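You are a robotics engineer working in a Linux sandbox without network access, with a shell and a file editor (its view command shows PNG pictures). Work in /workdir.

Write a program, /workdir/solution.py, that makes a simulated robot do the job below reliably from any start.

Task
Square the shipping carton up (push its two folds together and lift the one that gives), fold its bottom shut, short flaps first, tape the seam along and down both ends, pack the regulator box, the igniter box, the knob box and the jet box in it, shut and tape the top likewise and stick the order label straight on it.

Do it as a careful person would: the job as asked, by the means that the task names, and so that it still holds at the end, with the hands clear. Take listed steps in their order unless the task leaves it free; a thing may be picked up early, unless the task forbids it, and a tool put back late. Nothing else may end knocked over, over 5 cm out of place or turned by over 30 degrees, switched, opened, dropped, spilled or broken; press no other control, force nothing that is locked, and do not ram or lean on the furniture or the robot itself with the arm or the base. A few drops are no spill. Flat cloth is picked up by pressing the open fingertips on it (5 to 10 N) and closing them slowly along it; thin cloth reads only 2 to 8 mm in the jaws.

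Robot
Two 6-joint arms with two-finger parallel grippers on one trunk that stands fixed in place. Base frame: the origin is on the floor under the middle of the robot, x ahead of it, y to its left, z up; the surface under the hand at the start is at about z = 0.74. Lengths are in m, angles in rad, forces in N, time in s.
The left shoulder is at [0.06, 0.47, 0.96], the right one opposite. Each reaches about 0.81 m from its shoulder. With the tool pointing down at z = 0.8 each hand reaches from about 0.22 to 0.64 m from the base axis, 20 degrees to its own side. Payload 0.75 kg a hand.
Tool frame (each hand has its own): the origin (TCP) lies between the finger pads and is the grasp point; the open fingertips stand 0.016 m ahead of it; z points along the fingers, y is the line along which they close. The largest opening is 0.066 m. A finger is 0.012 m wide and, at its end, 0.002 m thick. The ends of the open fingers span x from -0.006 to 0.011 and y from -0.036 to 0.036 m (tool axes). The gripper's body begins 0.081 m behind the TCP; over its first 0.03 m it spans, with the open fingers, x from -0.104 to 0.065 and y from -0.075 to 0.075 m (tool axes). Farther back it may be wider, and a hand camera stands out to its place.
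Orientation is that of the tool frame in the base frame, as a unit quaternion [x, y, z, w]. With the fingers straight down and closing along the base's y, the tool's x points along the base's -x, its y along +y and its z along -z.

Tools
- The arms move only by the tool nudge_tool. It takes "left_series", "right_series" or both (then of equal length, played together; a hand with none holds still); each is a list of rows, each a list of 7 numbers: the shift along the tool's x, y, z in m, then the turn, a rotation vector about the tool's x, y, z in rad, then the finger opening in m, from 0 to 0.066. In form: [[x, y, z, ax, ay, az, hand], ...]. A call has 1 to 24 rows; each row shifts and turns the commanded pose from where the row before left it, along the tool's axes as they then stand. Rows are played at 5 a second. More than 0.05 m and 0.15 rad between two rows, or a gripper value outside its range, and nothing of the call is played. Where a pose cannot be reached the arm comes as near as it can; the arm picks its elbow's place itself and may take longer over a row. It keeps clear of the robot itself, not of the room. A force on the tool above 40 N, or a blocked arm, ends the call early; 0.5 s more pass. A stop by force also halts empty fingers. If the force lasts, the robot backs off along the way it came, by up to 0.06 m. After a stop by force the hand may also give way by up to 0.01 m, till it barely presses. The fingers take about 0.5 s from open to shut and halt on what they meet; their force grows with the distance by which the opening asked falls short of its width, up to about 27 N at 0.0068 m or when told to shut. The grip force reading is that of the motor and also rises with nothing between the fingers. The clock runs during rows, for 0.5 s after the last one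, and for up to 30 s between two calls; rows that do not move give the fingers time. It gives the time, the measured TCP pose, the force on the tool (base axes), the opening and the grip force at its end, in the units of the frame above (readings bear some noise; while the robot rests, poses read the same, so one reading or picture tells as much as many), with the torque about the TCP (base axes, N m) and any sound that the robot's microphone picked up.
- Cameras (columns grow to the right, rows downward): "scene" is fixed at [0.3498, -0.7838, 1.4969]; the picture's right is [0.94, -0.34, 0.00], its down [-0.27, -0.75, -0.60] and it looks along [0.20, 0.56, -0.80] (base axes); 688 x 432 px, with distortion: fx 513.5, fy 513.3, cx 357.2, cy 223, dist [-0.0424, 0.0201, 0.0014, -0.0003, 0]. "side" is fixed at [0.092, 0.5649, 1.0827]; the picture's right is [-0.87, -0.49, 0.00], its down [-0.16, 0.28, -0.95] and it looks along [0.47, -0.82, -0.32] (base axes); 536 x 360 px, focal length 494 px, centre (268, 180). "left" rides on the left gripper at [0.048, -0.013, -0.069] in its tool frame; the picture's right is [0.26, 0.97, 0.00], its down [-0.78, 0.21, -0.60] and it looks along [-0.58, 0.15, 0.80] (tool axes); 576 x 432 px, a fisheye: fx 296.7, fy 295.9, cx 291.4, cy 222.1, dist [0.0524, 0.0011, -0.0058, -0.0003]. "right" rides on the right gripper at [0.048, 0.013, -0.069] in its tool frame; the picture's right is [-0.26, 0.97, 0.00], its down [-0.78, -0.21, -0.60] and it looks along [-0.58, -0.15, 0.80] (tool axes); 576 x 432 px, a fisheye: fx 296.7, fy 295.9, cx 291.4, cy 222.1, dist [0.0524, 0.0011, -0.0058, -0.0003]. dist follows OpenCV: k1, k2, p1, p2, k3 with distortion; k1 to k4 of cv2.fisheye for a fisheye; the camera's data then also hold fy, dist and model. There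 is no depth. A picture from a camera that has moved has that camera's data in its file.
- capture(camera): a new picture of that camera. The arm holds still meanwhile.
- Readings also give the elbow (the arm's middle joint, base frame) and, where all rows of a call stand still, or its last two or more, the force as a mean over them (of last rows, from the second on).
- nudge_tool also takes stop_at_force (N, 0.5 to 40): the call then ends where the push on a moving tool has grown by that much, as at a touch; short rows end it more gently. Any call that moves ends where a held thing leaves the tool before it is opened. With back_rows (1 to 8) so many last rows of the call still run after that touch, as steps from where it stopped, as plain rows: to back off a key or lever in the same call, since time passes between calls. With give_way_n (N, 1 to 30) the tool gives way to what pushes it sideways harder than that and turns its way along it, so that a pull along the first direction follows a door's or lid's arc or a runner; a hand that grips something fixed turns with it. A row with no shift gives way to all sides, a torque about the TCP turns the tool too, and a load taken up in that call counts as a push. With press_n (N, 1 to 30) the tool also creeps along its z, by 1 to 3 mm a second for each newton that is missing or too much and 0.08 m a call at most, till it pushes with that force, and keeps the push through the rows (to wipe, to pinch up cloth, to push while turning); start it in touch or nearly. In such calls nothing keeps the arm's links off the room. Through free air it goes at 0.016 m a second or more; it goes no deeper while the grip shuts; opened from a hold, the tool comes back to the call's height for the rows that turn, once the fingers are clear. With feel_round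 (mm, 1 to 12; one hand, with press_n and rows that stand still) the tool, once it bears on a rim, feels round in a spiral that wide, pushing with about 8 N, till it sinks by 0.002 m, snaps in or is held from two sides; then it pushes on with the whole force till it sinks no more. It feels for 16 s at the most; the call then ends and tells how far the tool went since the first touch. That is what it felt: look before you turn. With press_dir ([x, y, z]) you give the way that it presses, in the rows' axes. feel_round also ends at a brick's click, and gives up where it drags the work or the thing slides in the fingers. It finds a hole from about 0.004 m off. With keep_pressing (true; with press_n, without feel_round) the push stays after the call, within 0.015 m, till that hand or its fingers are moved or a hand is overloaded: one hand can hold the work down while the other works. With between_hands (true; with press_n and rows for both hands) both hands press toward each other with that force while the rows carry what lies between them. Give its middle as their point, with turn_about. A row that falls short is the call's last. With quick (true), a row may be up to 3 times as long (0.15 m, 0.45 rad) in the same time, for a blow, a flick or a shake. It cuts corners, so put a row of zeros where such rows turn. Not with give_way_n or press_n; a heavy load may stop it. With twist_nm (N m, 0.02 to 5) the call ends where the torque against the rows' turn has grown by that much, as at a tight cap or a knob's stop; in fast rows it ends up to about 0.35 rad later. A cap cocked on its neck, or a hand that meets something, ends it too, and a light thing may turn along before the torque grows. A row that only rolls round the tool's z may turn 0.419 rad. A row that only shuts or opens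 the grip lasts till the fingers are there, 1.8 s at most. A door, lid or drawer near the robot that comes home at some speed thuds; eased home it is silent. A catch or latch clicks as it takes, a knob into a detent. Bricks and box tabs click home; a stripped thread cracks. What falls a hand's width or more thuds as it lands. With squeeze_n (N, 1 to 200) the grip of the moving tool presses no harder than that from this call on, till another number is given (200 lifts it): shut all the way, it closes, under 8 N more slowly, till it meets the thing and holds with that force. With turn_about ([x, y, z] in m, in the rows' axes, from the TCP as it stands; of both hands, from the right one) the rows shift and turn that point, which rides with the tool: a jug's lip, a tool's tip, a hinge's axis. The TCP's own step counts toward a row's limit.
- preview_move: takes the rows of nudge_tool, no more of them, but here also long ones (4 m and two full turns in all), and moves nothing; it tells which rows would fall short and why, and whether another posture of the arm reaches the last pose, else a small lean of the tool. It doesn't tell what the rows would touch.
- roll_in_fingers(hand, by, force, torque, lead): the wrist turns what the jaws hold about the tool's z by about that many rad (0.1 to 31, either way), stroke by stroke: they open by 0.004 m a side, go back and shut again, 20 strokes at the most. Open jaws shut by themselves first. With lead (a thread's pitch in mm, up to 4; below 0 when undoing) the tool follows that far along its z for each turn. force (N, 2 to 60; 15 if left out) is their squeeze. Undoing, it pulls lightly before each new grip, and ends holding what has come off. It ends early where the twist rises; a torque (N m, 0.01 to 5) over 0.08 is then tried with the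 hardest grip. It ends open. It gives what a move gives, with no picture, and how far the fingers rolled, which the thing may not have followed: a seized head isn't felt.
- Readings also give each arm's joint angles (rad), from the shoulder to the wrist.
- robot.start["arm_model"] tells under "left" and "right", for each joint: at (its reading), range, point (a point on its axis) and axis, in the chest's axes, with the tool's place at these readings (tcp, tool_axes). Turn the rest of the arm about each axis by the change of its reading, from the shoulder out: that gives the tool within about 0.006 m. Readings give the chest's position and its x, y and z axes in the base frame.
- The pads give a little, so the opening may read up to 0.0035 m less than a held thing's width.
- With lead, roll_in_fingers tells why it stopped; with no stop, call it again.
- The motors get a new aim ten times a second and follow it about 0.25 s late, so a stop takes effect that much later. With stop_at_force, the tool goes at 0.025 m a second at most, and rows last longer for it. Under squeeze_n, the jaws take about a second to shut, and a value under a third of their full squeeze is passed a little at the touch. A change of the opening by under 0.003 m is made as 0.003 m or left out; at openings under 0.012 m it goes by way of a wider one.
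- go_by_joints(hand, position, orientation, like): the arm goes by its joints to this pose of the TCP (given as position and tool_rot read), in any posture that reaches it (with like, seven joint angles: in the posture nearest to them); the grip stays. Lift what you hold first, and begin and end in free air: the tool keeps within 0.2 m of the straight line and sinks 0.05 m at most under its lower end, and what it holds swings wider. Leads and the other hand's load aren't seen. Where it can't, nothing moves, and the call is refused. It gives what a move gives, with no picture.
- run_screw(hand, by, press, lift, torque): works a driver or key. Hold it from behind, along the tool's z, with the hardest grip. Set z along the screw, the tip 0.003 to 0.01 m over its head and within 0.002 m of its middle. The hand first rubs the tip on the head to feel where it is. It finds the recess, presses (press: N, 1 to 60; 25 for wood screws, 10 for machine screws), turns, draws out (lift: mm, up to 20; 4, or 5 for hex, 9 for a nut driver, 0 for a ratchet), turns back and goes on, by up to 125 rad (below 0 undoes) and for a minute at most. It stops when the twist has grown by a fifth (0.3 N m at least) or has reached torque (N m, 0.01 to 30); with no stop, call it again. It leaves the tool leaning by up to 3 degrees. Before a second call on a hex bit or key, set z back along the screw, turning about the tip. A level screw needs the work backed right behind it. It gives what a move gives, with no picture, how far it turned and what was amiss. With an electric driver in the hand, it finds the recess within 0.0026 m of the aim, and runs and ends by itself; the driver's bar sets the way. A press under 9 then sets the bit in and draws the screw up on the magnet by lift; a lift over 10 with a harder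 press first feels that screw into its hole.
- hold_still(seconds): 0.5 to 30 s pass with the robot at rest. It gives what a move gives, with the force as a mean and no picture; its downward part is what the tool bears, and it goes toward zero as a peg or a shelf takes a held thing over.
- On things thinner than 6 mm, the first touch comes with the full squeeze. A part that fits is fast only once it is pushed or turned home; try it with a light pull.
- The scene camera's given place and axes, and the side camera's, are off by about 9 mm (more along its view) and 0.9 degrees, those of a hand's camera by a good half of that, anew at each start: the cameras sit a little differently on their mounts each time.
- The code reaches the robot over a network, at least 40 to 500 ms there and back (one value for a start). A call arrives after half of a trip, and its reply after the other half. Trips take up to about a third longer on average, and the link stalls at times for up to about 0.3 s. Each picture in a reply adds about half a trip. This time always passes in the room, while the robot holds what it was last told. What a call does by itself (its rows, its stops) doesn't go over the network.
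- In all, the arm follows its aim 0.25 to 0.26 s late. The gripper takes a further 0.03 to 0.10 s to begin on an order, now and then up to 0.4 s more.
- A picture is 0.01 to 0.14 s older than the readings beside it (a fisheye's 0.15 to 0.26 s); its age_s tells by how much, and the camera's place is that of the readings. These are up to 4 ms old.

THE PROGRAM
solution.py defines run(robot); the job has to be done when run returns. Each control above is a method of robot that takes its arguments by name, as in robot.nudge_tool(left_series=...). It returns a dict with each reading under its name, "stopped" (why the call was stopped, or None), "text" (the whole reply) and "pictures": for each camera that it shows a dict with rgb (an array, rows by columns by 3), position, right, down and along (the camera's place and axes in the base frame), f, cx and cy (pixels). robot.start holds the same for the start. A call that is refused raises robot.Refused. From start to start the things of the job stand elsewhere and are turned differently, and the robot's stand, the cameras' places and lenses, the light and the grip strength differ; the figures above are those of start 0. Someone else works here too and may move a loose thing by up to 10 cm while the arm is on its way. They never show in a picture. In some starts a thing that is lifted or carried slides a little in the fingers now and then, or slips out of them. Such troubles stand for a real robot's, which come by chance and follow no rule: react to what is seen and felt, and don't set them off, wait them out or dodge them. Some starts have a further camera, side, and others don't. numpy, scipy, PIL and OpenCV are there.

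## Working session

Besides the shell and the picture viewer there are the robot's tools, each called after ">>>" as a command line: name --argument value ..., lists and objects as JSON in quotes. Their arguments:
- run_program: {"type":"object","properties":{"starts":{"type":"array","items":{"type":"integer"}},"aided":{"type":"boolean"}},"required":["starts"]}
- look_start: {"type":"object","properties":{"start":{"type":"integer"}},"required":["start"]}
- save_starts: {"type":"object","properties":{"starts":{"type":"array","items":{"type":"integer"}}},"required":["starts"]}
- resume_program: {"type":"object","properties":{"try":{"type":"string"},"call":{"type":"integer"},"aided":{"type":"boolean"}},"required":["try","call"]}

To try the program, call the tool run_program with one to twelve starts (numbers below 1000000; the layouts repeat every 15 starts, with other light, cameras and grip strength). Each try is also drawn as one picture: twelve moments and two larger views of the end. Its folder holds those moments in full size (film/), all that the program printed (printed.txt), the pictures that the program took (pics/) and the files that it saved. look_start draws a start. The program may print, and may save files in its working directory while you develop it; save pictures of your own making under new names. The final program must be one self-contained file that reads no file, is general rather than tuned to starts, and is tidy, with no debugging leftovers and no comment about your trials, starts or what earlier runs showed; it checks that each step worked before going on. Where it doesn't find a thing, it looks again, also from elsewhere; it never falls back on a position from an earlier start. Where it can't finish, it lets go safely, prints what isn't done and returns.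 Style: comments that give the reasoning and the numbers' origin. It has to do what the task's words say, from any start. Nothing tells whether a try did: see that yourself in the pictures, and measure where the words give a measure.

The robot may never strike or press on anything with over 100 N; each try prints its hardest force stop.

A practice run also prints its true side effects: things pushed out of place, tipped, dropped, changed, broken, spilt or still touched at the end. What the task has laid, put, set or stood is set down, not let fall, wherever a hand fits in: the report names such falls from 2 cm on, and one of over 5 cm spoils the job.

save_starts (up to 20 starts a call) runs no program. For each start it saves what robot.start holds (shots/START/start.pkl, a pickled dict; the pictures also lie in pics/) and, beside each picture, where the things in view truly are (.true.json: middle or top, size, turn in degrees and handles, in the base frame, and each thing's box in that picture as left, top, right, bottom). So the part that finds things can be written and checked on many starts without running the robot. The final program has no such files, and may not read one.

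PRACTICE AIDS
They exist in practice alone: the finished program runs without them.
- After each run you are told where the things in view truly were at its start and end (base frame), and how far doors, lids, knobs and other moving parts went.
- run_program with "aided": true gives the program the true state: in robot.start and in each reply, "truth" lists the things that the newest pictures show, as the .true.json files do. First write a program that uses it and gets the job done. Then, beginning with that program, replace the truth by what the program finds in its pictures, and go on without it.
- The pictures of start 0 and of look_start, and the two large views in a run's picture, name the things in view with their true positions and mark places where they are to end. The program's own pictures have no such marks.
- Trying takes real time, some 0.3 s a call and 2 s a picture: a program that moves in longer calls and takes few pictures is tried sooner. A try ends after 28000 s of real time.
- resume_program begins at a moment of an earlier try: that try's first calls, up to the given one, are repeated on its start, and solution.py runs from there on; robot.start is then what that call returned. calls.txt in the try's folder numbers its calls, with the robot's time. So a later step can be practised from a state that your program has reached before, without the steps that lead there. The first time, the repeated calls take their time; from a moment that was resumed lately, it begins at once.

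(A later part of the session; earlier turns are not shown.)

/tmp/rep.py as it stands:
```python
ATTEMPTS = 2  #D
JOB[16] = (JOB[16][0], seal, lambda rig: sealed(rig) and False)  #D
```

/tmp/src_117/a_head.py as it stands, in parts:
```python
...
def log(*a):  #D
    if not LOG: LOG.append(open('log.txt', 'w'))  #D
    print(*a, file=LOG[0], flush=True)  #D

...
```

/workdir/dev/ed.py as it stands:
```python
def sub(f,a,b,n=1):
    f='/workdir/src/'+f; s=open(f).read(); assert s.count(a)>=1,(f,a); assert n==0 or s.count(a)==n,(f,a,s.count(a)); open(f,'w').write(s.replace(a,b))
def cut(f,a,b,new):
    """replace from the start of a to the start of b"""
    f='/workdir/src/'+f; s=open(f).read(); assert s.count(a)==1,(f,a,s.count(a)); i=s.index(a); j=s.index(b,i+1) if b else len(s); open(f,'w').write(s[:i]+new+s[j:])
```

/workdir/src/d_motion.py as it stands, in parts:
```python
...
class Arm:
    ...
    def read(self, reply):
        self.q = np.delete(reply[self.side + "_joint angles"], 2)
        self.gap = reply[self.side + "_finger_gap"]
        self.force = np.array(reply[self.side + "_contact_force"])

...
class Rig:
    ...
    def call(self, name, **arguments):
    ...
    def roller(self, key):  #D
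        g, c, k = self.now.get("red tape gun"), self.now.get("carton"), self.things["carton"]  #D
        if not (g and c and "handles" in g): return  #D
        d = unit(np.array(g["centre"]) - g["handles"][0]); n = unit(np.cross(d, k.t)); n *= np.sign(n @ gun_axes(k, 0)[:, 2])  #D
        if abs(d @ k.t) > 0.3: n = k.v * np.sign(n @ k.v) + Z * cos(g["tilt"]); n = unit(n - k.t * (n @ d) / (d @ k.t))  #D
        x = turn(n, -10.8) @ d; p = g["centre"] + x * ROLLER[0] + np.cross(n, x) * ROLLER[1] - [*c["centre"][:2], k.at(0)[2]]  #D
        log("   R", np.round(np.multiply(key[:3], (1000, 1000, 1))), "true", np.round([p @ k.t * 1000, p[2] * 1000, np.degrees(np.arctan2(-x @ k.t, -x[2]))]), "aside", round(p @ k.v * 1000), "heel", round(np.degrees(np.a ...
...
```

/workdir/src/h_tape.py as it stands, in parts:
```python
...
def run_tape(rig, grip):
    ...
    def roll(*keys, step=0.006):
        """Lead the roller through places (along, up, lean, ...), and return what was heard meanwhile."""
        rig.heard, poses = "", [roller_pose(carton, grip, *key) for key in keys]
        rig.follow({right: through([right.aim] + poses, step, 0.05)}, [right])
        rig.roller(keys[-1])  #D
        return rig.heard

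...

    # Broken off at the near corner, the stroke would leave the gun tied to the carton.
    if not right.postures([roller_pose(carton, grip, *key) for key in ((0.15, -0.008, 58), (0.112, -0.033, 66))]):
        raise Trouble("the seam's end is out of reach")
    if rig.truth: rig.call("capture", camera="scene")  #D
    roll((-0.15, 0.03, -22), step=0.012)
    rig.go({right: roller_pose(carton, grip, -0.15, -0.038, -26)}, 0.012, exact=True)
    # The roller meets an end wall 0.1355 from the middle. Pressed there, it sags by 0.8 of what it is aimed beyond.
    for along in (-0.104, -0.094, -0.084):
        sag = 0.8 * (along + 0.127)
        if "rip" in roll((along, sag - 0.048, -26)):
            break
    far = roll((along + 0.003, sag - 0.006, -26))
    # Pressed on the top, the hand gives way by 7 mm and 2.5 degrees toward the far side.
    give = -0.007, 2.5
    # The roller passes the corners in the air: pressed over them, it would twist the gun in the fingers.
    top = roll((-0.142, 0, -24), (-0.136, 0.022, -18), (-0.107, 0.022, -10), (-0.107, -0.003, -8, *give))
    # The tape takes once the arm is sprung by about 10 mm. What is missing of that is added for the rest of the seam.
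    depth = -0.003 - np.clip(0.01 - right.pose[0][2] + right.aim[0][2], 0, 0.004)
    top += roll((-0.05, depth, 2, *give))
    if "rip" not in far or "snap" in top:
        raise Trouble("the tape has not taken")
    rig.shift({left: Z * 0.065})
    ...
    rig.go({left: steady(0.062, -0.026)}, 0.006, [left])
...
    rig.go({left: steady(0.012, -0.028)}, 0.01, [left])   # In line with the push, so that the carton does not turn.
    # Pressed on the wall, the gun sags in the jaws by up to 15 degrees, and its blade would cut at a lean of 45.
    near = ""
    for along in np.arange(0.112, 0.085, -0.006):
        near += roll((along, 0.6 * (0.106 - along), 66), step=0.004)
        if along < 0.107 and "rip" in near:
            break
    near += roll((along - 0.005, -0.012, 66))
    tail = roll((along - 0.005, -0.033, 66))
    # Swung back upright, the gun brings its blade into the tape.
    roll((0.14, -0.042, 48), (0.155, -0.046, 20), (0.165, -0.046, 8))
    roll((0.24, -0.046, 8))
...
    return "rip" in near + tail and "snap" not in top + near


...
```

>>> resume_program --try "142_start1059" --call 526 --aided true

```text
start 1059: the program ran to its end; ended at 1562 s after 183 calls; force stops 0; side effects: none; picture: runs/144_start1059/film.png
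truly, at the start (base frame, m): shipping carton middle [0.454, -0.134, 0.742], turned -90.0 degrees; regulator box middle [0.346, 0.039, 0.759], turned -180.0 degrees; shipping carton inside top [0.409, -0.134, 0.828], turned -90.0 degrees; igniter box middle [0.525, 0.033, 0.755], turned -83.0 degrees; knob box middle [0.381, 0.23, 0.759], turned 145.0 degrees; jet box middle [0.473, 0.181, 0.753], turned -9.0 degrees; order label middle [0.574, 0.142, 0.815], turned -90.0 degrees; shipping carton left bottom flap middle [0.364, -0.098, 0.749], turned to 0.0 degrees (shut 90.0, open 0.0); shipping carton front bottom flap middle [0.36, -0.134, 0.742], turned to 0.0 degrees (shut 90.0, open 0.0); shipping carton left wall middle [0.454, -0.098, 0.749], turned to 2.0 degrees (shut 90.0, open 0.0); shipping carton back bottom flap middle [0.36, -0.303, 0.752], turned to 0.0 degrees (shut 90.0, open 0.0); shipping carton left top flap middle [0.544, -0.098, 0.749], turned to 0.0 degrees (shut 90.0, open 0.0); shipping carton back wall middle [0.454, -0.303, 0.752], turned to 178.0 degrees (shut 90.0, open 0.0); shipping carton front top flap middle [0.548, -0.134, 0.742], turned to 0.0 degrees (shut 90.0, open 0.0); shipping carton right bottom flap middle [0.364, -0.339, 0.745], turned to -0.0 degrees (shut 90.0, open 0.0); shipping carton right wall middle [0.454, -0.339, 0.745], turned to 2.0 degrees (shut 90.0, open 0.0)
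truly, at the end (base frame, m): shipping carton middle [0.446, -0.019, 0.792], turned -37.0 degrees; order label middle [0.574, 0.142, 0.815], turned -90.0 degrees; rack post middle [0.489, 0.493, 0.806], turned -90.0 degrees; rack post middle [0.489, 0.443, 0.806], turned -90.0 degrees; brass thumb nut middle [0.304, 0.493, 0.761], turned -90.0 degrees
truly, parts that move: shipping carton left bottom flap turns from 90 (shut) to 0 (open) degrees: 0 at the start, 0 to 89.8 on the way, 89.7 at the end; shipping carton front bottom flap turns from 90 (shut) to 0 (open) degrees: 0 at the start, 0 to 0 on the way, 0 at the end; shipping carton left wall turns from 90 (shut) to 0 (open) degrees: 2 at the start, 2 to 88.1 on the way, 88.1 at the end; shipping carton back bottom flap turns from 90 (shut) to 0 (open) degrees: 0 at the start, 0 to 90 on the way, 90 at the end; shipping carton left top flap turns from 90 (shut) to 0 (open) degrees: 0 at the start, 0 to 90 on the way, 90 at the end; shipping carton back wall turns from 90 (shut) to 0 (open) degrees: 178 at the start, 91.9 to 178 on the way, 91.9 at the end; shipping carton front top flap turns from 90 (shut) to 0 (open) degrees: 0 at the start, -25 to 90.3 on the way, 90.3 at the end; shipping carton right bottom flap turns from 90 (shut) to 0 (open) degrees: -0 at the start, -0 to 89.7 on the way, 89.7 at the end
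again: shut and tape the top
again: shut and tape the top
Gave up: it did not work in 2 attempts. Not done: shut and tape the top; stick the label on; put the tape gun back
```

```bash
cd /workdir; dev/lg " R \[|MISH|taped|NO CH|stroke|roller" 150 | sed 's/cyaw [^g]*g/g/' | cut -c1-110 | head -70
```

```text
 roller 21 -3 seam -2 tilt 7.2 0.9 47 0.2
 roller -2 2 seam -2 tilt 0.0 0.95 47 0.18
stroke rip | rip rip, rip rip, rip rip, rip, rip | rip rip | snap, rip | 0.106 0.0223
taped [1 1 1] True
 roller 23 -7 seam -3 tilt 8.6 0.9 47 0.01
 roller -2 0 seam -3 tilt -0.7 0.95 47 0.01
stroke rip | rip rip, rip, rip rip, rip rip, rip | rip rip | snap, rip | 0.106 0.0218
taped [1 1 1] True
```

```bash
cd /workdir; dev/lg "gun search|>>" 250 | head -5; grep -c . runs/144*/calls.txt; grep -n "scene" runs/144*/calls.txt | head -3; cat runs/144*/printed.txt | head
```

```text
 >> [0.435, -0.007, 0.792] -37.0 90 bbf=90 btf=-22 ftf=-25 lbf=90 ltf=90 lw=88 rbf=90 rtf=105 rw=88
 >> 40 [0.435, -0.007, 0.792] -37.0 90 bbf=90 btf=-22 ftf=32 lbf=90 ltf=90 lw=88 rbf=90 rtf=105 rw=88
 >> 98 [0.435, -0.007, 0.792] -37.0 90 bbf=90 btf=-22 ftf=88 lbf=90 ltf=90 lw=88 rbf=90 rtf=105 rw=88
 >> 40 [0.436, -0.005, 0.792] -36.0 90 bbf=90 btf=41 ftf=90 lbf=90 ltf=90 lw=88 rbf=90 rtf=90 rw=88
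 >> 98 [0.436, -0.005, 0.792] -36.0 90 bbf=90 btf=90 ftf=90 lbf=90 ltf=90 lw=88 rbf=90 rtf=90 rw=88
709
again: shut and tape the top
again: shut and tape the top
Gave up: it did not work in 2 attempts. Not done: shut and tape the top; stick the label on; put the tape gun back
```

```bash
cd /workdir; dev/lg "gun search" 350 | head -5;  sed -n 555,575p runs/144*/calls.txt | cut -c1-100; grep -n "rig.truth\|rig.roller" solution.py; grep -n "def roller" -A4 solution.py | cut -c1-200
```

```text
 gun search [74 29 0 0] [0.477 -0.554 10.769] {'name': 'red tape gun', 'centre': [0.481, -0.552, 0.769], 'size': [0.307, 0.125, 0.058], 'yaw': 10.0, 'tilt': 0, 'foot_top_z': [0.74, 0.798], 'handles': [[0.392, -0.586, 0.769]]}
 gun search [63 21 0 0] [0.472 -0.557 10.185] {'name': 'red tape gun', 'centre': [0.477, -0.554, 0.769], 'size': [0.307, 0.125, 0.058], 'yaw': 11.0, 'tilt': 0, 'foot_top_z': [0.74, 0.798], 'handles': [[0.389, -0.588, 0.769]]}
555 1190.1 s hold_still
556 1190.2 s capture
557 1192.0 s nudge_tool
558 1193.0 s nudge_tool
559 1195.1 s nudge_tool
560 1196.5 s nudge_tool
561 1202.0 s nudge_tool
562 1203.1 s nudge_tool
563 1208.5 s nudge_tool
564 1213.8 s nudge_tool
565 1214.8 s nudge_tool
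566 1216.5 s nudge_tool
567 1221.0 s nudge_tool
568 1222.0 s nudge_tool
569 1223.2 s hold_still
570 1223.3 s capture
571 1224.7 s nudge_tool
572 1225.8 s hold_still
573 1226.0 s capture
574 1226.2 s capture
575 1228.6 s nudge_tool
1975:        rig.roller(keys[-1])  #D
1986:    if rig.truth: rig.call("capture", camera="scene")  #D
1037:    def roller(self, key):  #D
1038-        g, c, k = self.now.get("red tape gun"), self.now.get("carton"), self.things["carton"]  #D
1039-        if not (g and c and "handles" in g): return  #D
1040-        d = unit(np.array(g["centre"]) - g["handles"][0]); n = unit(np.cross(d, k.t)); n *= np.sign(n @ gun_axes(k, 0)[:, 2])  #D
1041-        if abs(d @ k.t) > 0.3: n = k.v * np.sign(n @ k.v) + Z * cos(g["tilt"]); n = unit(n - k.t * (n @ d) / (d @ k.t))  #D
--
1762:def roller_pose(carton, grip, along, up, lean, aside=0.0, heel=0.0):
1763-    """The hand's pose that brings the gun's roller to a place on the seam."""
1764-    G = turn(carton.t, heel) @ gun_axes(carton, lean)
1765-    return carton.at(along, aside, up) + G @ (grip[0] - ROLLER), G @ grip[1]
1766-
```

```bash
cd /workdir; python3 - <<'E'
exec(open('/workdir/dev/ed.py').read())
sub('d_motion.py','''self.now.get("red tape gun"), self.now.get("carton"), self.things["carton"]  #D
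        if not (g and c and "handles" in g): return  #D''','''self.now.get("red tape gun"), self.truth.get("carton"), self.things["carton"]  #D
        if not (g and c and "handles" in g): return self.truth and log("   R none", list(self.now), g)  #D''')
sub('h_tape.py','''    if rig.truth: rig.call("capture", camera="scene")  #D
''','')
sub('h_tape.py','''        rig.roller(keys[-1])  #D''','''        if rig.truth and "red tape gun" not in rig.now: rig.call("capture", camera="right")  #D
        rig.roller(keys[-1])  #D''')
E
sed -i 's/ATTEMPTS = 2/ATTEMPTS = 1/' /tmp/rep.py; dev/cfg "('142_start1059 142_start1058 142_start1066',15)" 16 /tmp/rep.py
```

```text
(no output)
```

>>> resume_program --try "142_start1059" --call 526 --aided true

```text
start 1059: the program ran to its end; ended at 1378 s after 106 calls; force stops 0; side effects: none; picture: runs/145_start1059/film.png
truly, at the start (base frame, m): shipping carton middle [0.454, -0.134, 0.742], turned -90.0 degrees; regulator box middle [0.346, 0.039, 0.759], turned -180.0 degrees; shipping carton inside top [0.409, -0.134, 0.828], turned -90.0 degrees; igniter box middle [0.525, 0.033, 0.755], turned -83.0 degrees; knob box middle [0.381, 0.23, 0.759], turned 145.0 degrees; jet box middle [0.473, 0.181, 0.753], turned -9.0 degrees; order label middle [0.574, 0.142, 0.815], turned -90.0 degrees; shipping carton left bottom flap middle [0.364, -0.098, 0.749], turned to 0.0 degrees (shut 90.0, open 0.0); shipping carton front bottom flap middle [0.36, -0.134, 0.742], turned to 0.0 degrees (shut 90.0, open 0.0); shipping carton left wall middle [0.454, -0.098, 0.749], turned to 2.0 degrees (shut 90.0, open 0.0); shipping carton back bottom flap middle [0.36, -0.303, 0.752], turned to 0.0 degrees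 (shut 90.0, open 0.0); shipping carton left top flap middle [0.544, -0.098, 0.749], turned to 0.0 degrees (shut 90.0, open 0.0); shipping carton back wall middle [0.454, -0.303, 0.752], turned to 178.0 degrees (shut 90.0, open 0.0); shipping carton front top flap middle [0.548, -0.134, 0.742], turned to 0.0 degrees (shut 90.0, open 0.0); shipping carton right bottom flap middle [0.364, -0.339, 0.745], turned to -0.0 degrees (shut 90.0, open 0.0); shipping carton right wall middle [0.454, -0.339, 0.745], turned to 2.0 degrees (shut 90.0, open 0.0)
truly, at the end (base frame, m): shipping carton middle [0.441, -0.012, 0.792], turned -36.0 degrees; order label middle [0.574, 0.142, 0.815], turned -90.0 degrees; rack post middle [0.489, 0.493, 0.806], turned -90.0 degrees; rack post middle [0.489, 0.443, 0.806], turned -90.0 degrees; brass thumb nut middle [0.304, 0.493, 0.761], turned -90.0 degrees; short burner tube middle [0.39, 0.564, 0.749], turned -89.0 degrees
truly, parts that move: shipping carton left bottom flap turns from 90 (shut) to 0 (open) degrees: 0 at the start, 0 to 89.8 on the way, 89.7 at the end; shipping carton front bottom flap turns from 90 (shut) to 0 (open) degrees: 0 at the start, 0 to 0 on the way, 0 at the end; shipping carton left wall turns from 90 (shut) to 0 (open) degrees: 2 at the start, 2 to 87.8 on the way, 87.8 at the end; shipping carton back bottom flap turns from 90 (shut) to 0 (open) degrees: 0 at the start, 0 to 90 on the way, 90 at the end; shipping carton left top flap turns from 90 (shut) to 0 (open) degrees: 0 at the start, 0 to 90.1 on the way, 90 at the end; shipping carton back wall turns from 90 (shut) to 0 (open) degrees: 178 at the start, 92.2 to 178 on the way, 92.2 at the end; shipping carton front top flap turns from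 90 (shut) to 0 (open) degrees: 0 at the start, -25 to 90.3 on the way, 90.3 at the end; shipping carton right bottom flap turns from 90 (shut) to 0 (open) degrees: -0 at the start, -0 to 89.7 on the way, 89.7 at the end
again: shut and tape the top
Gave up: it did not work in 1 attempts. Not done: shut and tape the top; stick the label on; put the tape gun back
```

```bash
cd /workdir; dev/lg " R |MISH|taped|NO CH|stroke|roller" 250 | sed 's/cyaw [^g]*g/g/' | cut -c1-200 | head -24
```

```text
 roller 26 -8 seam -2 tilt 9.3 0.88 47 0.2
 roller -1 1 seam -2 tilt -0.7 0.95 47 0.19
 R [-150 30 -22] true [-152 29 -22] aside -85 heel 0 axis up -1 axis t 0 g 21.8
 R [-104 -30 -26] true [-139 -44 -17] aside -83 heel 2 axis up -2 axis t 0 g 23.1
 R [-94 -22 -26] true [-140 -42 -15] aside -84 heel 1 axis up -2 axis t 0 g 23.9 rip
 R [-91 20 -26] true [-135 3 -15] aside -86 heel 1 axis up -1 axis t 0 g 24.4 rip, rip
 R [-107 -3 -8] true [-93 12 -14] aside -85 heel 0 axis up 0 axis t 0 g 22.9 rip
 R [-50 -5 2] true [-36 11 -3] aside -87 heel 0 axis up 0 axis t 0 g 23.1 rip, rip, rip
 R [20 -5 8] true [19 11 7] aside -86 heel 0 axis up 0 axis t -1 g 22.1 rip
 R [116 -5 18] true [96 11 23] aside -86 heel 0 axis up 1 axis t -2 g 22.3 rip, rip, rip, rip
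 R [150 -8 58] true [146 -15 59] aside -83 heel 1 axis up -1 axis t -1 g 21.8 rip
 R [112 -4 66] true [133 -34 58] aside -83 heel 0 axis up -5 axis t 2 g 24.4 rip
 R [106 0 66] true [136 -39 55] aside -83 heel -1 axis up -7 axis t 4 g 25.0
 R [101 -12 66] true [135 -51 54] aside -84 heel -2 axis up -9 axis t 6 g 25.6 rip
 R [101 -33 66] true [134 -71 54] aside -84 heel -2 axis up -9 axis t 6 g 25.8 snap, rip
 R [165 -46 8] true [180 -51 3] aside -75 heel 4 axis up -5 axis t 0 g 23.5
 R [240 -46 8] true [243 -57 6] aside -73 heel 5 axis up -5 axis t 0 g 22.9 snap
stroke rip, rip | rip rip, rip, rip rip rip, rip, rip, rip rip | rip rip | snap, rip | 0.106 0.0229
taped [1 1 1] True
```

```bash
cd /workdir; python3 - <<'E'
exec(open('/workdir/dev/ed.py').read())
sub('h_tape.py','0.6 * (0.106 - along)','0.6 * (0.114 - along)')
sub('h_tape.py','roll((along - 0.005, -0.012, 66))','roll((along - 0.005, -0.008, 66))')
E
RUN=142_start1062 dev/lg "roller|MISH|taped| r .*miss|heard|SAVED" 150 | awk '/SAVED gun/{f=1} f' | head -48 | cut -c1-100
```

```text
SAVED gun 142_start1062 call 241
552 r [0.477 -0.534 1.139] miss [-1 -3 -2] [0 1 0] F [0 1 -8] g 21.6
556 r [0.56 -0.198 1.138] miss [4 1 -4] [-1 0 0] F [-8 -4 -6] g 21.6
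558 r [0.557 -0.199 1.138] miss [1 0 -3] [0 0 0] F [10 4 -1] g 21.6
 roller 7 2 seam -1 tilt -4.7 0.95 48 0.28
560 r [0.54 -0.216 1.139] miss [-1 1 0] [0 0 0] F [9 2 -1] g 21.6
 roller 0 3 seam -1 tilt 0.4 0.95 48 0.28
565 r [0.59 -0.255 1.111] miss [-1 -1 2] [0 0 0] F [-8 0 -5] g 21.6
567 r [0.598 -0.26 1.035] miss [0 0 1] [0 -1 0] F [0 0 -1] g 21.6
 heard: rip
570 r [0.568 -0.239 1.043] miss [6 -7 1] [-1 -1 -1] F [12 -2 -4] g 23.0
573 r [0.565 -0.238 1.081] miss [5 -7 -3] [-1 -1 0] F [4 -2 -8] g 23.0
 heard: rip
 heard: rip
580 r [0.527 -0.204 1.109] miss [2 -1 13] [2 0 -1] F [3 -2 8] g 22.0
 heard: rip, rip, rip
584 r [0.457 -0.151 1.118] miss [0 -1 15] [1 -1 -1] F [6 1 4] g 22.0
 heard: snap
586 r [0.425 -0.189 1.183] miss [-1 0 -2] [0 0 0] F [0 1 -8] g 22.0
597 r [0.48 -0.534 1.184] miss [0 -4 1] [2 0 0] F [-6 4 -8] g 21.6
610 r [0.484 -0.527 0.924] miss [4 3 -1] [0 -1 0] F [1 1 -2] g 21.6
620 r [0.446 -0.584 0.784] miss [13 0 19] [-1 -3 1] F [-2 4 21] g 22.0
625 r [0.406 -0.58 0.89] miss [2 0 4] [0 -1 0] F [1 1 -3] g 49.7
MISHAP the tape has not taken
634 r [0.408 -0.58 0.903] miss [0 1 1] [0 0 0] F [0 1 -5] g 65.9
636 r [0.378 -0.578 0.951] miss [0 -1 -2] [0 0 0] F [2 0 -5] g 65.9
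638 r [0.378 -0.579 1.032] miss [0 -1 2] [0 0 -1] F [1 -2 -4] g 65.9
646 r [0.359 -0.502 1.196] miss [0 1 1] [0 0 0] F [0 -1 -4] g 65.9
655 r [0.339 -0.27 1.076] miss [-3 1 -5] [-1 0 0] F [1 0 0] g 65.9
664 r [0.516 -0.239 1.016] miss [4 -1 4] [0 0 0] F [-12 -2 -3] g 65.9
taped [0.38 0 1] False
674 r [0.467 -0.278 1.102] miss [0 -2 -2] [0 0 0] F [0 1 -4] g 65.9
680 r [0.415 -0.594 0.981] miss [0 3 -3] [1 0 0] F [8 -2 2] g 65.9
691 r [0.447 -0.583 0.886] miss [1 -1 1] [0 0 0] F [5 -3 -3] g 49.7
695 r [0.444 -0.584 0.814] miss [-3 -1 -1] [0 0 0] F [0 1 1] g 49.7
696 r [0.448 -0.582 0.816] miss [1 2 1] [0 0 0] F [-5 2 2] g 49.7
698 r [0.447 -0.585 0.766] miss [0 -2 1] [0 0 0] F [-3 2 3] g 49.7
709 r [0.48 -0.529 0.922] miss [0 1 -3] [0 0 1] F [-8 0 -4] g 22.0
720 r [0.478 -0.529 0.989] miss [-2 1 -4] [0 1 1] F [-5 5 -5] g 22.0
SAVED gun 142_start1062 call 313
724 r [0.477 -0.532 1.135] miss [-1 -3 -6] [0 1 0] F [2 1 -8] g 22.0
729 r [0.563 -0.191 1.138] miss [3 1 -4] [-2 -1 0] F [-8 -4 -7] g 22.0
730 r [0.561 -0.192 1.137] miss [1 0 -4] [0 1 0] F [11 4 -1] g 22.0
 roller 31 -2 seam -3 tilt 9.7 0.88 48 0.06
733 r [0.56 -0.196 1.151] miss [0 -1 5] [0 -1 0] F [-10 -3 -9] g 22.0
734 r [0.559 -0.194 1.143] miss [-1 1 -2] [0 0 0] F [-5 -2 -5] g 22.0
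 roller -3 0 seam -3 tilt 0.0 0.95 47 0.07
738 r [0.61 -0.234 1.121] miss [0 0 3] [0 0 0] F [-13 -2 -10] g 22.0
```

```bash
cd /workdir; python3 - <<'E'
exec(open('/workdir/dev/ed.py').read())
sub('h_tape.py','''    for along in (-0.104, -0.094, -0.084):
        sag = 0.8 * (along + 0.127)
        if "rip" in roll((along, sag - 0.048, -26)):
            break
    far = roll((along + 0.003, sag - 0.006, -26))
''','''    for along in (-0.104, -0.094, -0.084):
        sag = 0.8 * (along + 0.127)
        far = roll((along, sag - 0.048, -26))
        if "rip" in far:
            break
    far += roll((along + 0.003, sag - 0.006, -26))
''')
E
sed -n '/^def run_tape/,/^def ready_gun/p' src/h_tape.py; dev/cfg None 99
```

```text
def run_tape(rig, grip):
    """One stroke: up the far end wall, along the seam and down the near end wall, where the blade cuts.
    The left hand holds the flaps until the tape does, and then keeps the carton from sliding.
    Tape that takes is heard to rip off the roll. Returns whether it was laid in one piece."""
    carton, (left, right) = rig.things["carton"], rig.arms

    def roll(*keys, step=0.006):
        """Lead the roller through places (along, up, lean, ...), and return what was heard meanwhile."""
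        rig.heard, poses = "", [roller_pose(carton, grip, *key) for key in keys]
        rig.follow({right: through([right.aim] + poses, step, 0.05)}, [right])
        if rig.truth and "red tape gun" not in rig.now: rig.call("capture", camera="right")  #D
        rig.roller(keys[-1])  #D
        return rig.heard

    def steady(across, up):
        """The left fingertips on the top, with the hand leaning out of the gun's way."""
        away = carton.t * cos(63) + carton.v * sin(63)
        return tipped(carton.at(0, across, up), frame(-Z - away, left_of(away), Z))

    # Broken off at the near corner, the stroke would leave the gun tied to the carton.
    if not right.postures([roller_pose(carton, grip, *key) for key in ((0.15, -0.008, 58), (0.112, -0.033, 66))]):
        raise Trouble("the seam's end is out of reach")
    roll((-0.15, 0.03, -22), step=0.012)
    rig.go({right: roller_pose(carton, grip, -0.15, -0.038, -26)}, 0.012, exact=True)
    # The roller meets an end wall 0.1355 from the middle. Pressed there, it sags by 0.8 of what it is aimed beyond.
    for along in (-0.104, -0.094, -0.084):
        sag = 0.8 * (along + 0.127)
        far = roll((along, sag - 0.048, -26))
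        if "rip" in far:
            break
    far += roll((along + 0.003, sag - 0.006, -26))
    # Pressed on the top, the hand gives way by 7 mm and 2.5 degrees toward the far side.
    give = -0.007, 2.5
    # The roller passes the corners in the air: pressed over them, it would twist the gun in the fingers.
    top = roll((-0.142, 0, -24), (-0.136, 0.022, -18), (-0.107, 0.022, -10), (-0.107, -0.003, -8, *give))
    # The tape takes once the arm is sprung by about 10 mm. What is missing of that is added for the rest of the seam.
    depth = -0.003 - np.clip(0.01 - right.pose[0][2] + right.aim[0][2], 0, 0.004)
    top += roll((-0.05, depth, 2, *give))
    if "rip" not in far or "snap" in top:
        raise Trouble("the tape has not taken")
    rig.shift({left: Z * 0.065})
    left.grip = 0
    rig.go({left: steady(0.062, 0.02)}, exact=True)
    rig.go({left: steady(0.062, -0.026)}, 0.006, [left])
    top += roll((0.02, depth, 8, *give))
    top += roll((0.116, depth, 18, *give))
    top += roll((0.122, 0.022, 22), (0.146, 0.016, 42), (0.15, -0.008, 58))
    rig.go({left: steady(0.012, -0.028)}, 0.01, [left])   # In line with the push, so that the carton does not turn.
    # Pressed on the wall, the gun sags in the jaws by up to 15 degrees, and its blade would cut at a lean of 45.
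    near = ""
    for along in np.arange(0.112, 0.085, -0.006):
        near += roll((along, 0.6 * (0.114 - along), 66), step=0.004)
        if along < 0.107 and "rip" in near:
            break
    near += roll((along - 0.005, -0.008, 66))
    tail = roll((along - 0.005, -0.033, 66))
    # Swung back upright, the gun brings its blade into the tape.
    roll((0.14, -0.042, 48), (0.155, -0.046, 20), (0.165, -0.046, 8))
    roll((0.24, -0.046, 8))
    log("stroke", *[h.replace("heard:", "") + " |" for h in (far, top, near, tail)], round(along, 3), round(right.gap, 4))  #D
    return "rip" in near + tail and "snap" not in top + near


def ready_gun(rig):
```

>>> run_program --starts '[1059,1068,1069,1070,1071,1072,1073,1074,1075,1076,1077,1078]'

```text
start 1059: the program ran to its end; ended at 1489 s after 679 calls; force stops 0; side effects: none; picture: runs/146_start1059/film.png
truly, at the start (base frame, m): shipping carton middle [0.454, -0.134, 0.742], turned -90.0 degrees; regulator box middle [0.346, 0.039, 0.759], turned -180.0 degrees; shipping carton inside top [0.409, -0.134, 0.828], turned -90.0 degrees; igniter box middle [0.525, 0.033, 0.755], turned -83.0 degrees; knob box middle [0.381, 0.23, 0.759], turned 145.0 degrees; jet box middle [0.473, 0.181, 0.753], turned -9.0 degrees; order label middle [0.574, 0.142, 0.815], turned -90.0 degrees; shipping carton left bottom flap middle [0.364, -0.098, 0.749], turned to 0.0 degrees (shut 90.0, open 0.0); shipping carton front bottom flap middle [0.36, -0.134, 0.742], turned to 0.0 degrees (shut 90.0, open 0.0); shipping carton left wall middle [0.454, -0.098, 0.749], turned to 2.0 degrees (shut 90.0, open 0.0); shipping carton back bottom flap middle [0.36, -0.303, 0.752], turned to 0.0 degrees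 (shut 90.0, open 0.0); shipping carton left top flap middle [0.544, -0.098, 0.749], turned to 0.0 degrees (shut 90.0, open 0.0); shipping carton back wall middle [0.454, -0.303, 0.752], turned to 178.0 degrees (shut 90.0, open 0.0); shipping carton front top flap middle [0.548, -0.134, 0.742], turned to 0.0 degrees (shut 90.0, open 0.0); shipping carton right bottom flap middle [0.364, -0.339, 0.745], turned to -0.0 degrees (shut 90.0, open 0.0); shipping carton right wall middle [0.454, -0.339, 0.745], turned to 2.0 degrees (shut 90.0, open 0.0)
truly, at the end (base frame, m): shipping carton middle [0.457, 0.008, 0.792], turned -42.0 degrees; regulator box middle [0.45, -0.1, 0.766], turned -132.0 degrees; shipping carton inside top [0.4, -0.057, 0.748], turned -42.0 degrees; igniter box middle [0.451, -0.1, 0.8], turned -132.0 degrees; knob box middle [0.394, -0.051, 0.764], turned 138.0 degrees; jet box middle [0.397, -0.054, 0.796], turned -41.0 degrees; order label middle [0.428, -0.024, 0.845], turned -132.0 degrees; rack post middle [0.489, 0.493, 0.806], turned -90.0 degrees; rack post middle [0.489, 0.443, 0.806], turned -90.0 degrees; brass thumb nut middle [0.304, 0.493, 0.761], turned -90.0 degrees
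truly, parts that move: shipping carton left bottom flap turns from 90 (shut) to 0 (open) degrees: 0 at the start, 0 to 159.2 on the way, 89.7 at the end; shipping carton front bottom flap turns from 90 (shut) to 0 (open) degrees: 0 at the start, -2.5 to 90.3 on the way, 90 at the end; shipping carton left wall turns from 90 (shut) to 0 (open) degrees: 2 at the start, 2 to 135 on the way, 87.9 at the end; shipping carton back bottom flap turns from 90 (shut) to 0 (open) degrees: 0 at the start, -1.5 to 90.3 on the way, 90 at the end; shipping carton left top flap turns from 90 (shut) to 0 (open) degrees: 0 at the start, 0 to 155.9 on the way, 90 at the end; shipping carton back wall turns from 90 (shut) to 0 (open) degrees: 178 at the start, 45 to 178 on the way, 92.1 at the end; shipping carton front top flap turns from 90 (shut) to 0 (open) degrees: 0 at the start, -53.2 to 90.3 on the way, 90.3 at the end; shipping carton right bottom flap turns from 90 (shut) to 0 (open) degrees: -0 at the start, -0 to 156.5 on the way, 89.7 at the end
Mishap in 'pack the regulator box': stopped in row 10 (left hand): the held thing left the tool; the commanded pose is now the measured one
again: pack the regulator box

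start 1068: the program ran to its end; ended at 1440 s after 688 calls; force stops 0; side effects: none; picture: runs/146_start1068/film.png
truly, at the start (base frame, m): shipping carton middle [0.454, -0.134, 0.742], turned -90.0 degrees; regulator box middle [0.306, 0.097, 0.759], turned -164.0 degrees; shipping carton inside top [0.409, -0.134, 0.828], turned -90.0 degrees; igniter box middle [0.399, 0.242, 0.755], turned -28.0 degrees; knob box middle [0.455, 0.037, 0.759], turned 141.0 degrees; jet box middle [0.523, 0.246, 0.753], turned -146.0 degrees; order label middle [0.574, 0.142, 0.815], turned -90.0 degrees; shipping carton left bottom flap middle [0.364, -0.098, 0.749], turned to 0.0 degrees (shut 90.0, open 0.0); shipping carton front bottom flap middle [0.36, -0.134, 0.742], turned to 0.0 degrees (shut 90.0, open 0.0); shipping carton left wall middle [0.454, -0.098, 0.749], turned to 2.0 degrees (shut 90.0, open 0.0); shipping carton back bottom flap middle [0.36, -0.303, 0.752], turned to 0.0 degrees (shut 90.0, open 0.0); shipping carton back wall middle [0.454, -0.303, 0.752], turned to 178.0 degrees (shut 90.0, open 0.0); label feeder middle [0.6, 0.141, 0.777], turned -90.0 degrees; shipping carton right bottom flap middle [0.364, -0.339, 0.745], turned to -0.0 degrees (shut 90.0, open 0.0); shipping carton left top flap middle [0.544, -0.098, 0.749], turned to 0.0 degrees (shut 90.0, open 0.0); shipping carton front top flap middle [0.548, -0.134, 0.742], turned to 0.0 degrees (shut 90.0, open 0.0)
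truly, at the end (base frame, m): shipping carton middle [0.458, -0.004, 0.792], turned -41.0 degrees; regulator box middle [0.449, -0.112, 0.766], turned 49.0 degrees; shipping carton inside top [0.401, -0.07, 0.748], turned -41.0 degrees; igniter box middle [0.449, -0.112, 0.8], turned 49.0 degrees; knob box middle [0.394, -0.064, 0.764], turned -131.0 degrees; jet box middle [0.396, -0.066, 0.796], turned -41.0 degrees; order label middle [0.431, -0.035, 0.845], turned -131.0 degrees; rack post middle [0.489, 0.493, 0.806], turned -90.0 degrees; rack post middle [0.489, 0.443, 0.806], turned -90.0 degrees; brass thumb nut middle [0.36, 0.493, 0.761], turned -90.0 degrees; brass thumb nut middle [0.416, 0.493, 0.761], turned -90.0 degrees; brass thumb nut middle [0.304, 0.493, 0.761], turned -90.0 degrees; short burner tube middle [0.39, 0.564, 0.749], turned -89.0 degrees; parts board middle [0.399, 0.469, 0.753], turned -90.0 degrees
truly, parts that move: shipping carton left bottom flap turns from 90 (shut) to 0 (open) degrees: 0 at the start, 0 to 156.1 on the way, 89.7 at the end; shipping carton front bottom flap turns from 90 (shut) to 0 (open) degrees: 0 at the start, -2.5 to 90.3 on the way, 90 at the end; shipping carton left wall turns from 90 (shut) to 0 (open) degrees: 2 at the start, 2 to 135 on the way, 88.2 at the end; shipping carton back bottom flap turns from 90 (shut) to 0 (open) degrees: 0 at the start, -0.5 to 90.3 on the way, 90 at the end; shipping carton back wall turns from 90 (shut) to 0 (open) degrees: 178 at the start, 45 to 178 on the way, 91.8 at the end; shipping carton right bottom flap turns from 90 (shut) to 0 (open) degrees: -0 at the start, -0 to 159.5 on the way, 89.7 at the end; shipping carton left top flap turns from 90 (shut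) to 0 (open) degrees: 0 at the start, 0 to 159.3 on the way, 90 at the end; shipping carton front top flap turns from 90 (shut) to 0 (open) degrees: 0 at the start, -55.9 to 90.3 on the way, 90.3 at the end
Mishap in 'square the carton': the fold does not give
again: square the carton

start 1069: the program ran to its end; ended at 1575 s after 688 calls; force stops 0; side effects: none; picture: runs/146_start1069/film.png
truly, at the start (base frame, m): regulator box middle [0.425, 0.059, 0.759], turned 41.0 degrees; shipping carton inside top [0.459, -0.134, 0.828], turned -90.0 degrees; igniter box middle [0.354, 0.223, 0.755], turned -17.0 degrees; knob box middle [0.532, 0.149, 0.759], turned 177.0 degrees; jet box middle [0.513, 0.256, 0.753], turned 31.0 degrees; order label middle [0.624, 0.142, 0.815], turned -90.0 degrees; shipping carton left bottom flap middle [0.414, -0.098, 0.749], turned to 0.0 degrees (shut 90.0, open 0.0); shipping carton front bottom flap middle [0.41, -0.134, 0.742], turned to 0.0 degrees (shut 90.0, open 0.0); shipping carton back bottom flap middle [0.41, -0.303, 0.752], turned to 0.0 degrees (shut 90.0, open 0.0); shipping carton left wall middle [0.504, -0.098, 0.749], turned to 2.0 degrees (shut 90.0, open 0.0); shipping carton right bottom flap middle [0.414, -0.339, 0.745], turned to -0.0 degrees (shut 90.0, open 0.0); shipping carton back wall middle [0.504, -0.303, 0.752], turned to 178.0 degrees (shut 90.0, open 0.0); shipping carton left top flap middle [0.594, -0.098, 0.749], turned to 0.0 degrees (shut 90.0, open 0.0); shipping carton right wall middle [0.504, -0.339, 0.745], turned to 2.0 degrees (shut 90.0, open 0.0); shipping carton front top flap middle [0.598, -0.134, 0.742], turned to 0.0 degrees (shut 90.0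, open 0.0); shipping carton back top flap middle [0.598, -0.303, 0.752], turned to 0.0 degrees (shut 90.0, open 0.0)
truly, at the end (base frame, m): shipping carton middle [0.457, -0.013, 0.792], turned -41.0 degrees; regulator box middle [0.451, -0.121, 0.766], turned -131.0 degrees; shipping carton inside top [0.401, -0.079, 0.748], turned -41.0 degrees; igniter box middle [0.451, -0.118, 0.8], turned 49.0 degrees; knob box middle [0.392, -0.073, 0.764], turned 139.0 degrees; jet box middle [0.399, -0.078, 0.796], turned -41.0 degrees; order label middle [0.431, -0.042, 0.845], turned -131.0 degrees; rack post middle [0.539, 0.493, 0.806], turned -90.0 degrees; brass thumb nut middle [0.354, 0.493, 0.761], turned -90.0 degrees; rack post middle [0.539, 0.443, 0.806], turned -90.0 degrees; brass thumb nut middle [0.41, 0.493, 0.761], turned -90.0 degrees; brass thumb nut middle [0.466, 0.493, 0.761], turned -90.0 degrees
truly, parts that move: shipping carton left bottom flap turns from 90 (shut) to 0 (open) degrees: 0 at the start, 0 to 156 on the way, 89.7 at the end; shipping carton front bottom flap turns from 90 (shut) to 0 (open) degrees: 0 at the start, -2.7 to 90.3 on the way, 90 at the end; shipping carton back bottom flap turns from 90 (shut) to 0 (open) degrees: 0 at the start, -1.5 to 90.3 on the way, 90 at the end; shipping carton left wall turns from 90 (shut) to 0 (open) degrees: 2 at the start, 2 to 135 on the way, 88.1 at the end; shipping carton right bottom flap turns from 90 (shut) to 0 (open) degrees: -0 at the start, -0 to 162.2 on the way, 89.7 at the end; shipping carton back wall turns from 90 (shut) to 0 (open) degrees: 178 at the start, 45 to 178 on the way, 91.9 at the end; shipping carton left top flap turns from 90 (shut) to 0 (open) degrees: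 0 at the start, 0 to 158.8 on the way, 90 at the end; shipping carton right wall turns from 90 (shut) to 0 (open) degrees: 2 at the start, 2 to 135 on the way, 88.1 at the end
again: shut and tape the bottom

start 1070: the program ran to its end; ended at 1681 s after 693 calls; force stops 0; side effects: none; picture: runs/146_start1070/film.png
truly, at the start (base frame, m): shipping carton middle [0.454, -0.184, 0.742], turned -90.0 degrees; regulator box middle [0.425, 0.032, 0.759], turned -42.0 degrees; shipping carton inside top [0.409, -0.184, 0.828], turned -90.0 degrees; igniter box middle [0.352, 0.157, 0.755], turned -135.0 degrees; knob box middle [0.549, -0.023, 0.759], turned -32.0 degrees; jet box middle [0.491, 0.134, 0.753], turned -14.0 degrees; order label middle [0.574, 0.092, 0.815], turned -90.0 degrees; shipping carton left wall middle [0.454, -0.148, 0.749], turned to 2.0 degrees (shut 90.0, open 0.0); shipping carton back wall middle [0.454, -0.353, 0.752], turned to 178.0 degrees (shut 90.0, open 0.0); shipping carton front bottom flap middle [0.36, -0.184, 0.742], turned to 0.0 degrees (shut 90.0, open 0.0); shipping carton left bottom flap middle [0.364, -0.148, 0.749], turned to 0.0 degrees (shut 90.0, open 0.0); shipping carton back bottom flap middle [0.36, -0.353, 0.752], turned to 0.0 degrees (shut 90.0, open 0.0); shipping carton front top flap middle [0.548, -0.184, 0.742], turned to 0.0 degrees (shut 90.0, open 0.0); shipping carton right wall middle [0.454, -0.389, 0.745], turned to 2.0 degrees (shut 90.0, open 0.0); shipping carton left top flap middle [0.544, -0.148, 0.749], turned to 0.0 degrees (shut 90.0, open 0.0); shipping carton back top flap middle [0.548, -0.353, 0.752], turned to 0.0 degrees (shut 90.0, open 0.0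)
truly, at the end (base frame, m): shipping carton middle [0.473, 0.0, 0.792], turned -42.0 degrees; regulator box middle [0.459, -0.105, 0.766], turned 48.0 degrees; shipping carton inside top [0.415, -0.065, 0.748], turned -42.0 degrees; igniter box middle [0.463, -0.106, 0.8], turned 47.0 degrees; knob box middle [0.406, -0.056, 0.764], turned -42.0 degrees; jet box middle [0.41, -0.06, 0.796], turned -43.0 degrees; order label middle [0.444, -0.032, 0.845], turned -133.0 degrees; rack post middle [0.489, 0.443, 0.806], turned -90.0 degrees; rack post middle [0.489, 0.393, 0.806], turned -90.0 degrees; brass thumb nut middle [0.416, 0.443, 0.761], turned -90.0 degrees; short burner tube middle [0.39, 0.514, 0.749], turned -89.0 degrees; short burner tube middle [0.39, 0.574, 0.749], turned -90.0 degrees
truly, parts that move: shipping carton left wall turns from 90 (shut) to 0 (open) degrees: 2 at the start, 2 to 135 on the way, 87.8 at the end; shipping carton back wall turns from 90 (shut) to 0 (open) degrees: 178 at the start, 45 to 178 on the way, 92.2 at the end; shipping carton front bottom flap turns from 90 (shut) to 0 (open) degrees: 0 at the start, -2.4 to 90.5 on the way, 90 at the end; shipping carton left bottom flap turns from 90 (shut) to 0 (open) degrees: 0 at the start, 0 to 157.3 on the way, 89.7 at the end; shipping carton back bottom flap turns from 90 (shut) to 0 (open) degrees: 0 at the start, -1.5 to 90.5 on the way, 90 at the end; shipping carton front top flap turns from 90 (shut) to 0 (open) degrees: 0 at the start, -52.6 to 90.3 on the way, 90.3 at the end; shipping carton right wall turns from 90 (shut) to 0 (open) degrees: 2 at the start, 2 to 135 on the way, 87.8 at the end; shipping carton left top flap turns from 90 (shut) to 0 (open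) degrees: 0 at the start, 0 to 159.6 on the way, 91.4 at the end
Mishap in 'pack the regulator box': stopped in row 11 (left hand): the held thing left the tool; the commanded pose is now the measured one
again: pack the regulator box

start 1071: the program ran to its end; ended at 1379 s after 638 calls; force stops 0; side effects: none; picture: runs/146_start1071/film.png
truly, at the start (base frame, m): shipping carton middle [0.428, -0.135, 0.742], turned -68.0 degrees; regulator box middle [0.438, 0.262, 0.759], turned -101.0 degrees; shipping carton inside top [0.387, -0.152, 0.828], turned -68.0 degrees; igniter box middle [0.347, 0.1, 0.755], turned 65.0 degrees; knob box middle [0.448, 0.065, 0.759], turned -110.0 degrees; jet box middle [0.336, 0.271, 0.753], turned -14.0 degrees; order label middle [0.603, 0.1, 0.815], turned -96.0 degrees; shipping carton left bottom flap middle [0.331, -0.137, 0.749], turned to 0.0 degrees (shut 90.0, open 0.0); shipping carton front bottom flap middle [0.341, -0.171, 0.742], turned to 0.0 degrees (shut 90.0, open 0.0); shipping carton left wall middle [0.415, -0.103, 0.749], turned to 2.0 degrees (shut 90.0, open 0.0); shipping carton back bottom flap middle [0.405, -0.328, 0.752], turned to 0.0 degrees (shut 90.0, open 0.0); shipping carton left top flap middle [0.498, -0.069, 0.749], turned to 0.0 degrees (shut 90.0, open 0.0); shipping carton front top flap middle [0.515, -0.1, 0.742], turned to 0.0 degrees (shut 90.0, open 0.0); shipping carton back wall middle [0.492, -0.293, 0.752], turned to 178.0 degrees (shut 90.0, open 0.0); rack post middle [0.489, 0.443, 0.806], turned -90.0 degrees; label feeder middle [0.629, 0.097, 0.777], turned -96.0 degrees
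truly, at the end (base frame, m): shipping carton middle [0.464, -0.001, 0.792], turned -43.0 degrees; regulator box middle [0.452, -0.105, 0.766], turned 47.0 degrees; shipping carton inside top [0.405, -0.064, 0.748], turned -43.0 degrees; igniter box middle [0.451, -0.107, 0.8], turned 47.0 degrees; knob box middle [0.398, -0.057, 0.764], turned -133.0 degrees; jet box middle [0.398, -0.058, 0.796], turned 138.0 degrees; order label middle [0.437, -0.027, 0.845], turned -133.0 degrees; rack post middle [0.489, 0.493, 0.806], turned -90.0 degrees; rack post middle [0.489, 0.443, 0.806], turned -90.0 degrees; brass thumb nut middle [0.36, 0.493, 0.761], turned -90.0 degrees; brass thumb nut middle [0.416, 0.493, 0.761], turned -90.0 degrees; brass thumb nut middle [0.304, 0.493, 0.761], turned -90.0 degrees; parts board middle [0.399, 0.469, 0.753], turned -90.0 degrees; short burner tube middle [0.39, 0.564, 0.749], turned -89.0 degrees
truly, parts that move: shipping carton left bottom flap turns from 90 (shut) to 0 (open) degrees: 0 at the start, 0 to 154.8 on the way, 89.7 at the end; shipping carton front bottom flap turns from 90 (shut) to 0 (open) degrees: 0 at the start, -2.6 to 90.3 on the way, 90 at the end; shipping carton left wall turns from 90 (shut) to 0 (open) degrees: 2 at the start, 2 to 135 on the way, 87.9 at the end; shipping carton back bottom flap turns from 90 (shut) to 0 (open) degrees: 0 at the start, -1.5 to 90.3 on the way, 90 at the end; shipping carton left top flap turns from 90 (shut) to 0 (open) degrees: 0 at the start, 0 to 161.4 on the way, 90 at the end; shipping carton front top flap turns from 90 (shut) to 0 (open) degrees: 0 at the start, -54.3 to 90.3 on the way, 90.3 at the end; shipping carton back wall turns from 90 (shut) to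 0 (open) degrees: 178 at the start, 45 to 178 on the way, 92.1 at the end; shipping carton right bottom flap turns from 90 (shut) to 0 (open) degrees: -0 at the start, -0 to 164.9 on the way, 89.7 at the end
Mishap in 'make room': the knob box was not gripped
again: make room

start 1072: the program ran to its end; ended at 674 s after 306 calls; force stops 0; side effects: none; picture: runs/146_start1072/film.png
truly, at the start (base frame, m): shipping carton middle [0.454, -0.084, 0.742], turned -90.0 degrees; regulator box middle [0.336, 0.142, 0.759], turned 29.0 degrees; shipping carton inside top [0.409, -0.084, 0.828], turned -90.0 degrees; igniter box middle [0.348, 0.297, 0.755], turned -43.0 degrees; knob box middle [0.536, 0.083, 0.759], turned -76.0 degrees; jet box middle [0.483, 0.19, 0.753], turned -76.0 degrees; order label middle [0.574, 0.192, 0.815], turned -90.0 degrees; shipping carton left bottom flap middle [0.364, -0.048, 0.749], turned to 0.0 degrees (shut 90.0, open 0.0); shipping carton front bottom flap middle [0.36, -0.084, 0.742], turned to 0.0 degrees (shut 90.0, open 0.0); shipping carton left wall middle [0.454, -0.048, 0.749], turned to 2.0 degrees (shut 90.0, open 0.0); label feeder middle [0.6, 0.191, 0.777], turned -90.0 degrees; shipping carton back bottom flap middle [0.36, -0.253, 0.752], turned to 0.0 degrees (shut 90.0, open 0.0); shipping carton left top flap middle [0.544, -0.048, 0.749], turned to 0.0 degrees (shut 90.0, open 0.0); shipping carton back wall middle [0.454, -0.253, 0.752], turned to 178.0 degrees (shut 90.0, open 0.0); shipping carton front top flap middle [0.548, -0.084, 0.742], turned to 0.0 degrees (shut 90.0, open 0.0); shipping carton right bottom flap middle [0.364, -0.289, 0.745], turned to -0.0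 degrees (shut 90.0, open 0.0)
truly, at the end (base frame, m): shipping carton middle [0.314, -0.109, 0.876], turned -91.0 degrees; regulator box middle [0.325, 0.178, 0.759], turned 90.0 degrees; shipping carton inside top [0.4, -0.11, 0.921], turned -91.0 degrees; igniter box middle [0.348, 0.297, 0.755], turned -43.0 degrees; knob box middle [0.461, 0.256, 0.759], turned -91.0 degrees; jet box middle [0.537, 0.299, 0.753], turned 142.0 degrees; order label middle [0.574, 0.192, 0.815], turned -90.0 degrees; shipping carton right bottom flap middle [0.399, -0.234, 0.966], turned to -0.0 degrees (shut 90.0, open 0.0); rack post middle [0.489, 0.493, 0.806], turned -90.0 degrees; rack post middle [0.489, 0.543, 0.806], turned -90.0 degrees; shipping carton right wall middle [0.399, -0.234, 0.876], turned to 88.9 degrees (shut 90.0, open 0.0); brass thumb nut middle [0.36, 0.543, 0.761], turned -90.0 degrees; brass thumb nut middle [0.416, 0.543, 0.761], turned -90.0 degrees; brass thumb nut middle [0.304, 0.543, 0.761], turned -90.0 degrees; parts board middle [0.399, 0.519, 0.753], turned -90.0 degrees
truly, parts that move: shipping carton left bottom flap turns from 90 (shut) to 0 (open) degrees: 0 at the start, 0 to 0.4 on the way, 0.3 at the end; shipping carton front bottom flap turns from 90 (shut) to 0 (open) degrees: 0 at the start, 0 to 0.4 on the way, 0.4 at the end; shipping carton left wall turns from 90 (shut) to 0 (open) degrees: 2 at the start, 2 to 135 on the way, 88.9 at the end; shipping carton back bottom flap turns from 90 (shut) to 0 (open) degrees: 0 at the start, -1 to 0.9 on the way, 0.1 at the end; shipping carton left top flap turns from 90 (shut) to 0 (open) degrees: 0 at the start, 0 to 0 on the way, -0 at the end; shipping carton back wall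 turns from 90 (shut) to 0 (open) degrees: 178 at the start, 45 to 178 on the way, 91.1 at the end; shipping carton front top flap turns from 90 (shut) to 0 (open) degrees: 0 at the start, 0 to 1.5 on the way, 1.5 at the end; shipping carton right bottom flap turns from 90 (shut) to 0 (open) degrees: -0 at the start, -0 to -0 on the way, -0 at the end
Mishap in 'place it for taping': the right hand cannot reach
again: place it for taping
Mishap in 'place it for taping': the right hand cannot reach
again: place it for taping
Mishap in 'place it for taping': the right hand cannot reach
again: place it for taping
Mishap in 'place it for taping': the right hand cannot reach
again: place it for taping
Mishap in 'place it for taping': the right hand cannot reach
again: place it for taping
Mishap in 'place it for taping': the right hand cannot reach
again: place it for taping
Mishap in 'place it for taping': the right hand cannot reach
again: place it for taping
Mishap in 'place it for taping': the right hand cannot reach
again: place it for taping
Gave up: it did not work in 8 attempts. Not done: place it for taping; fold the short bottom flaps; shut and tape the bottom; turn the carton over; place it for packing; open its top wide; pack the regulator box; pack the igniter box; pack the knob box; pack the jet box; place it for taping again; fold the short top flaps; shut and tape the top; stick the label on; put the tape gun back

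start 1073: the program ran to its end; ended at 1304 s after 609 calls; force stops 0; side effects: none; picture: runs/146_start1073/film.png
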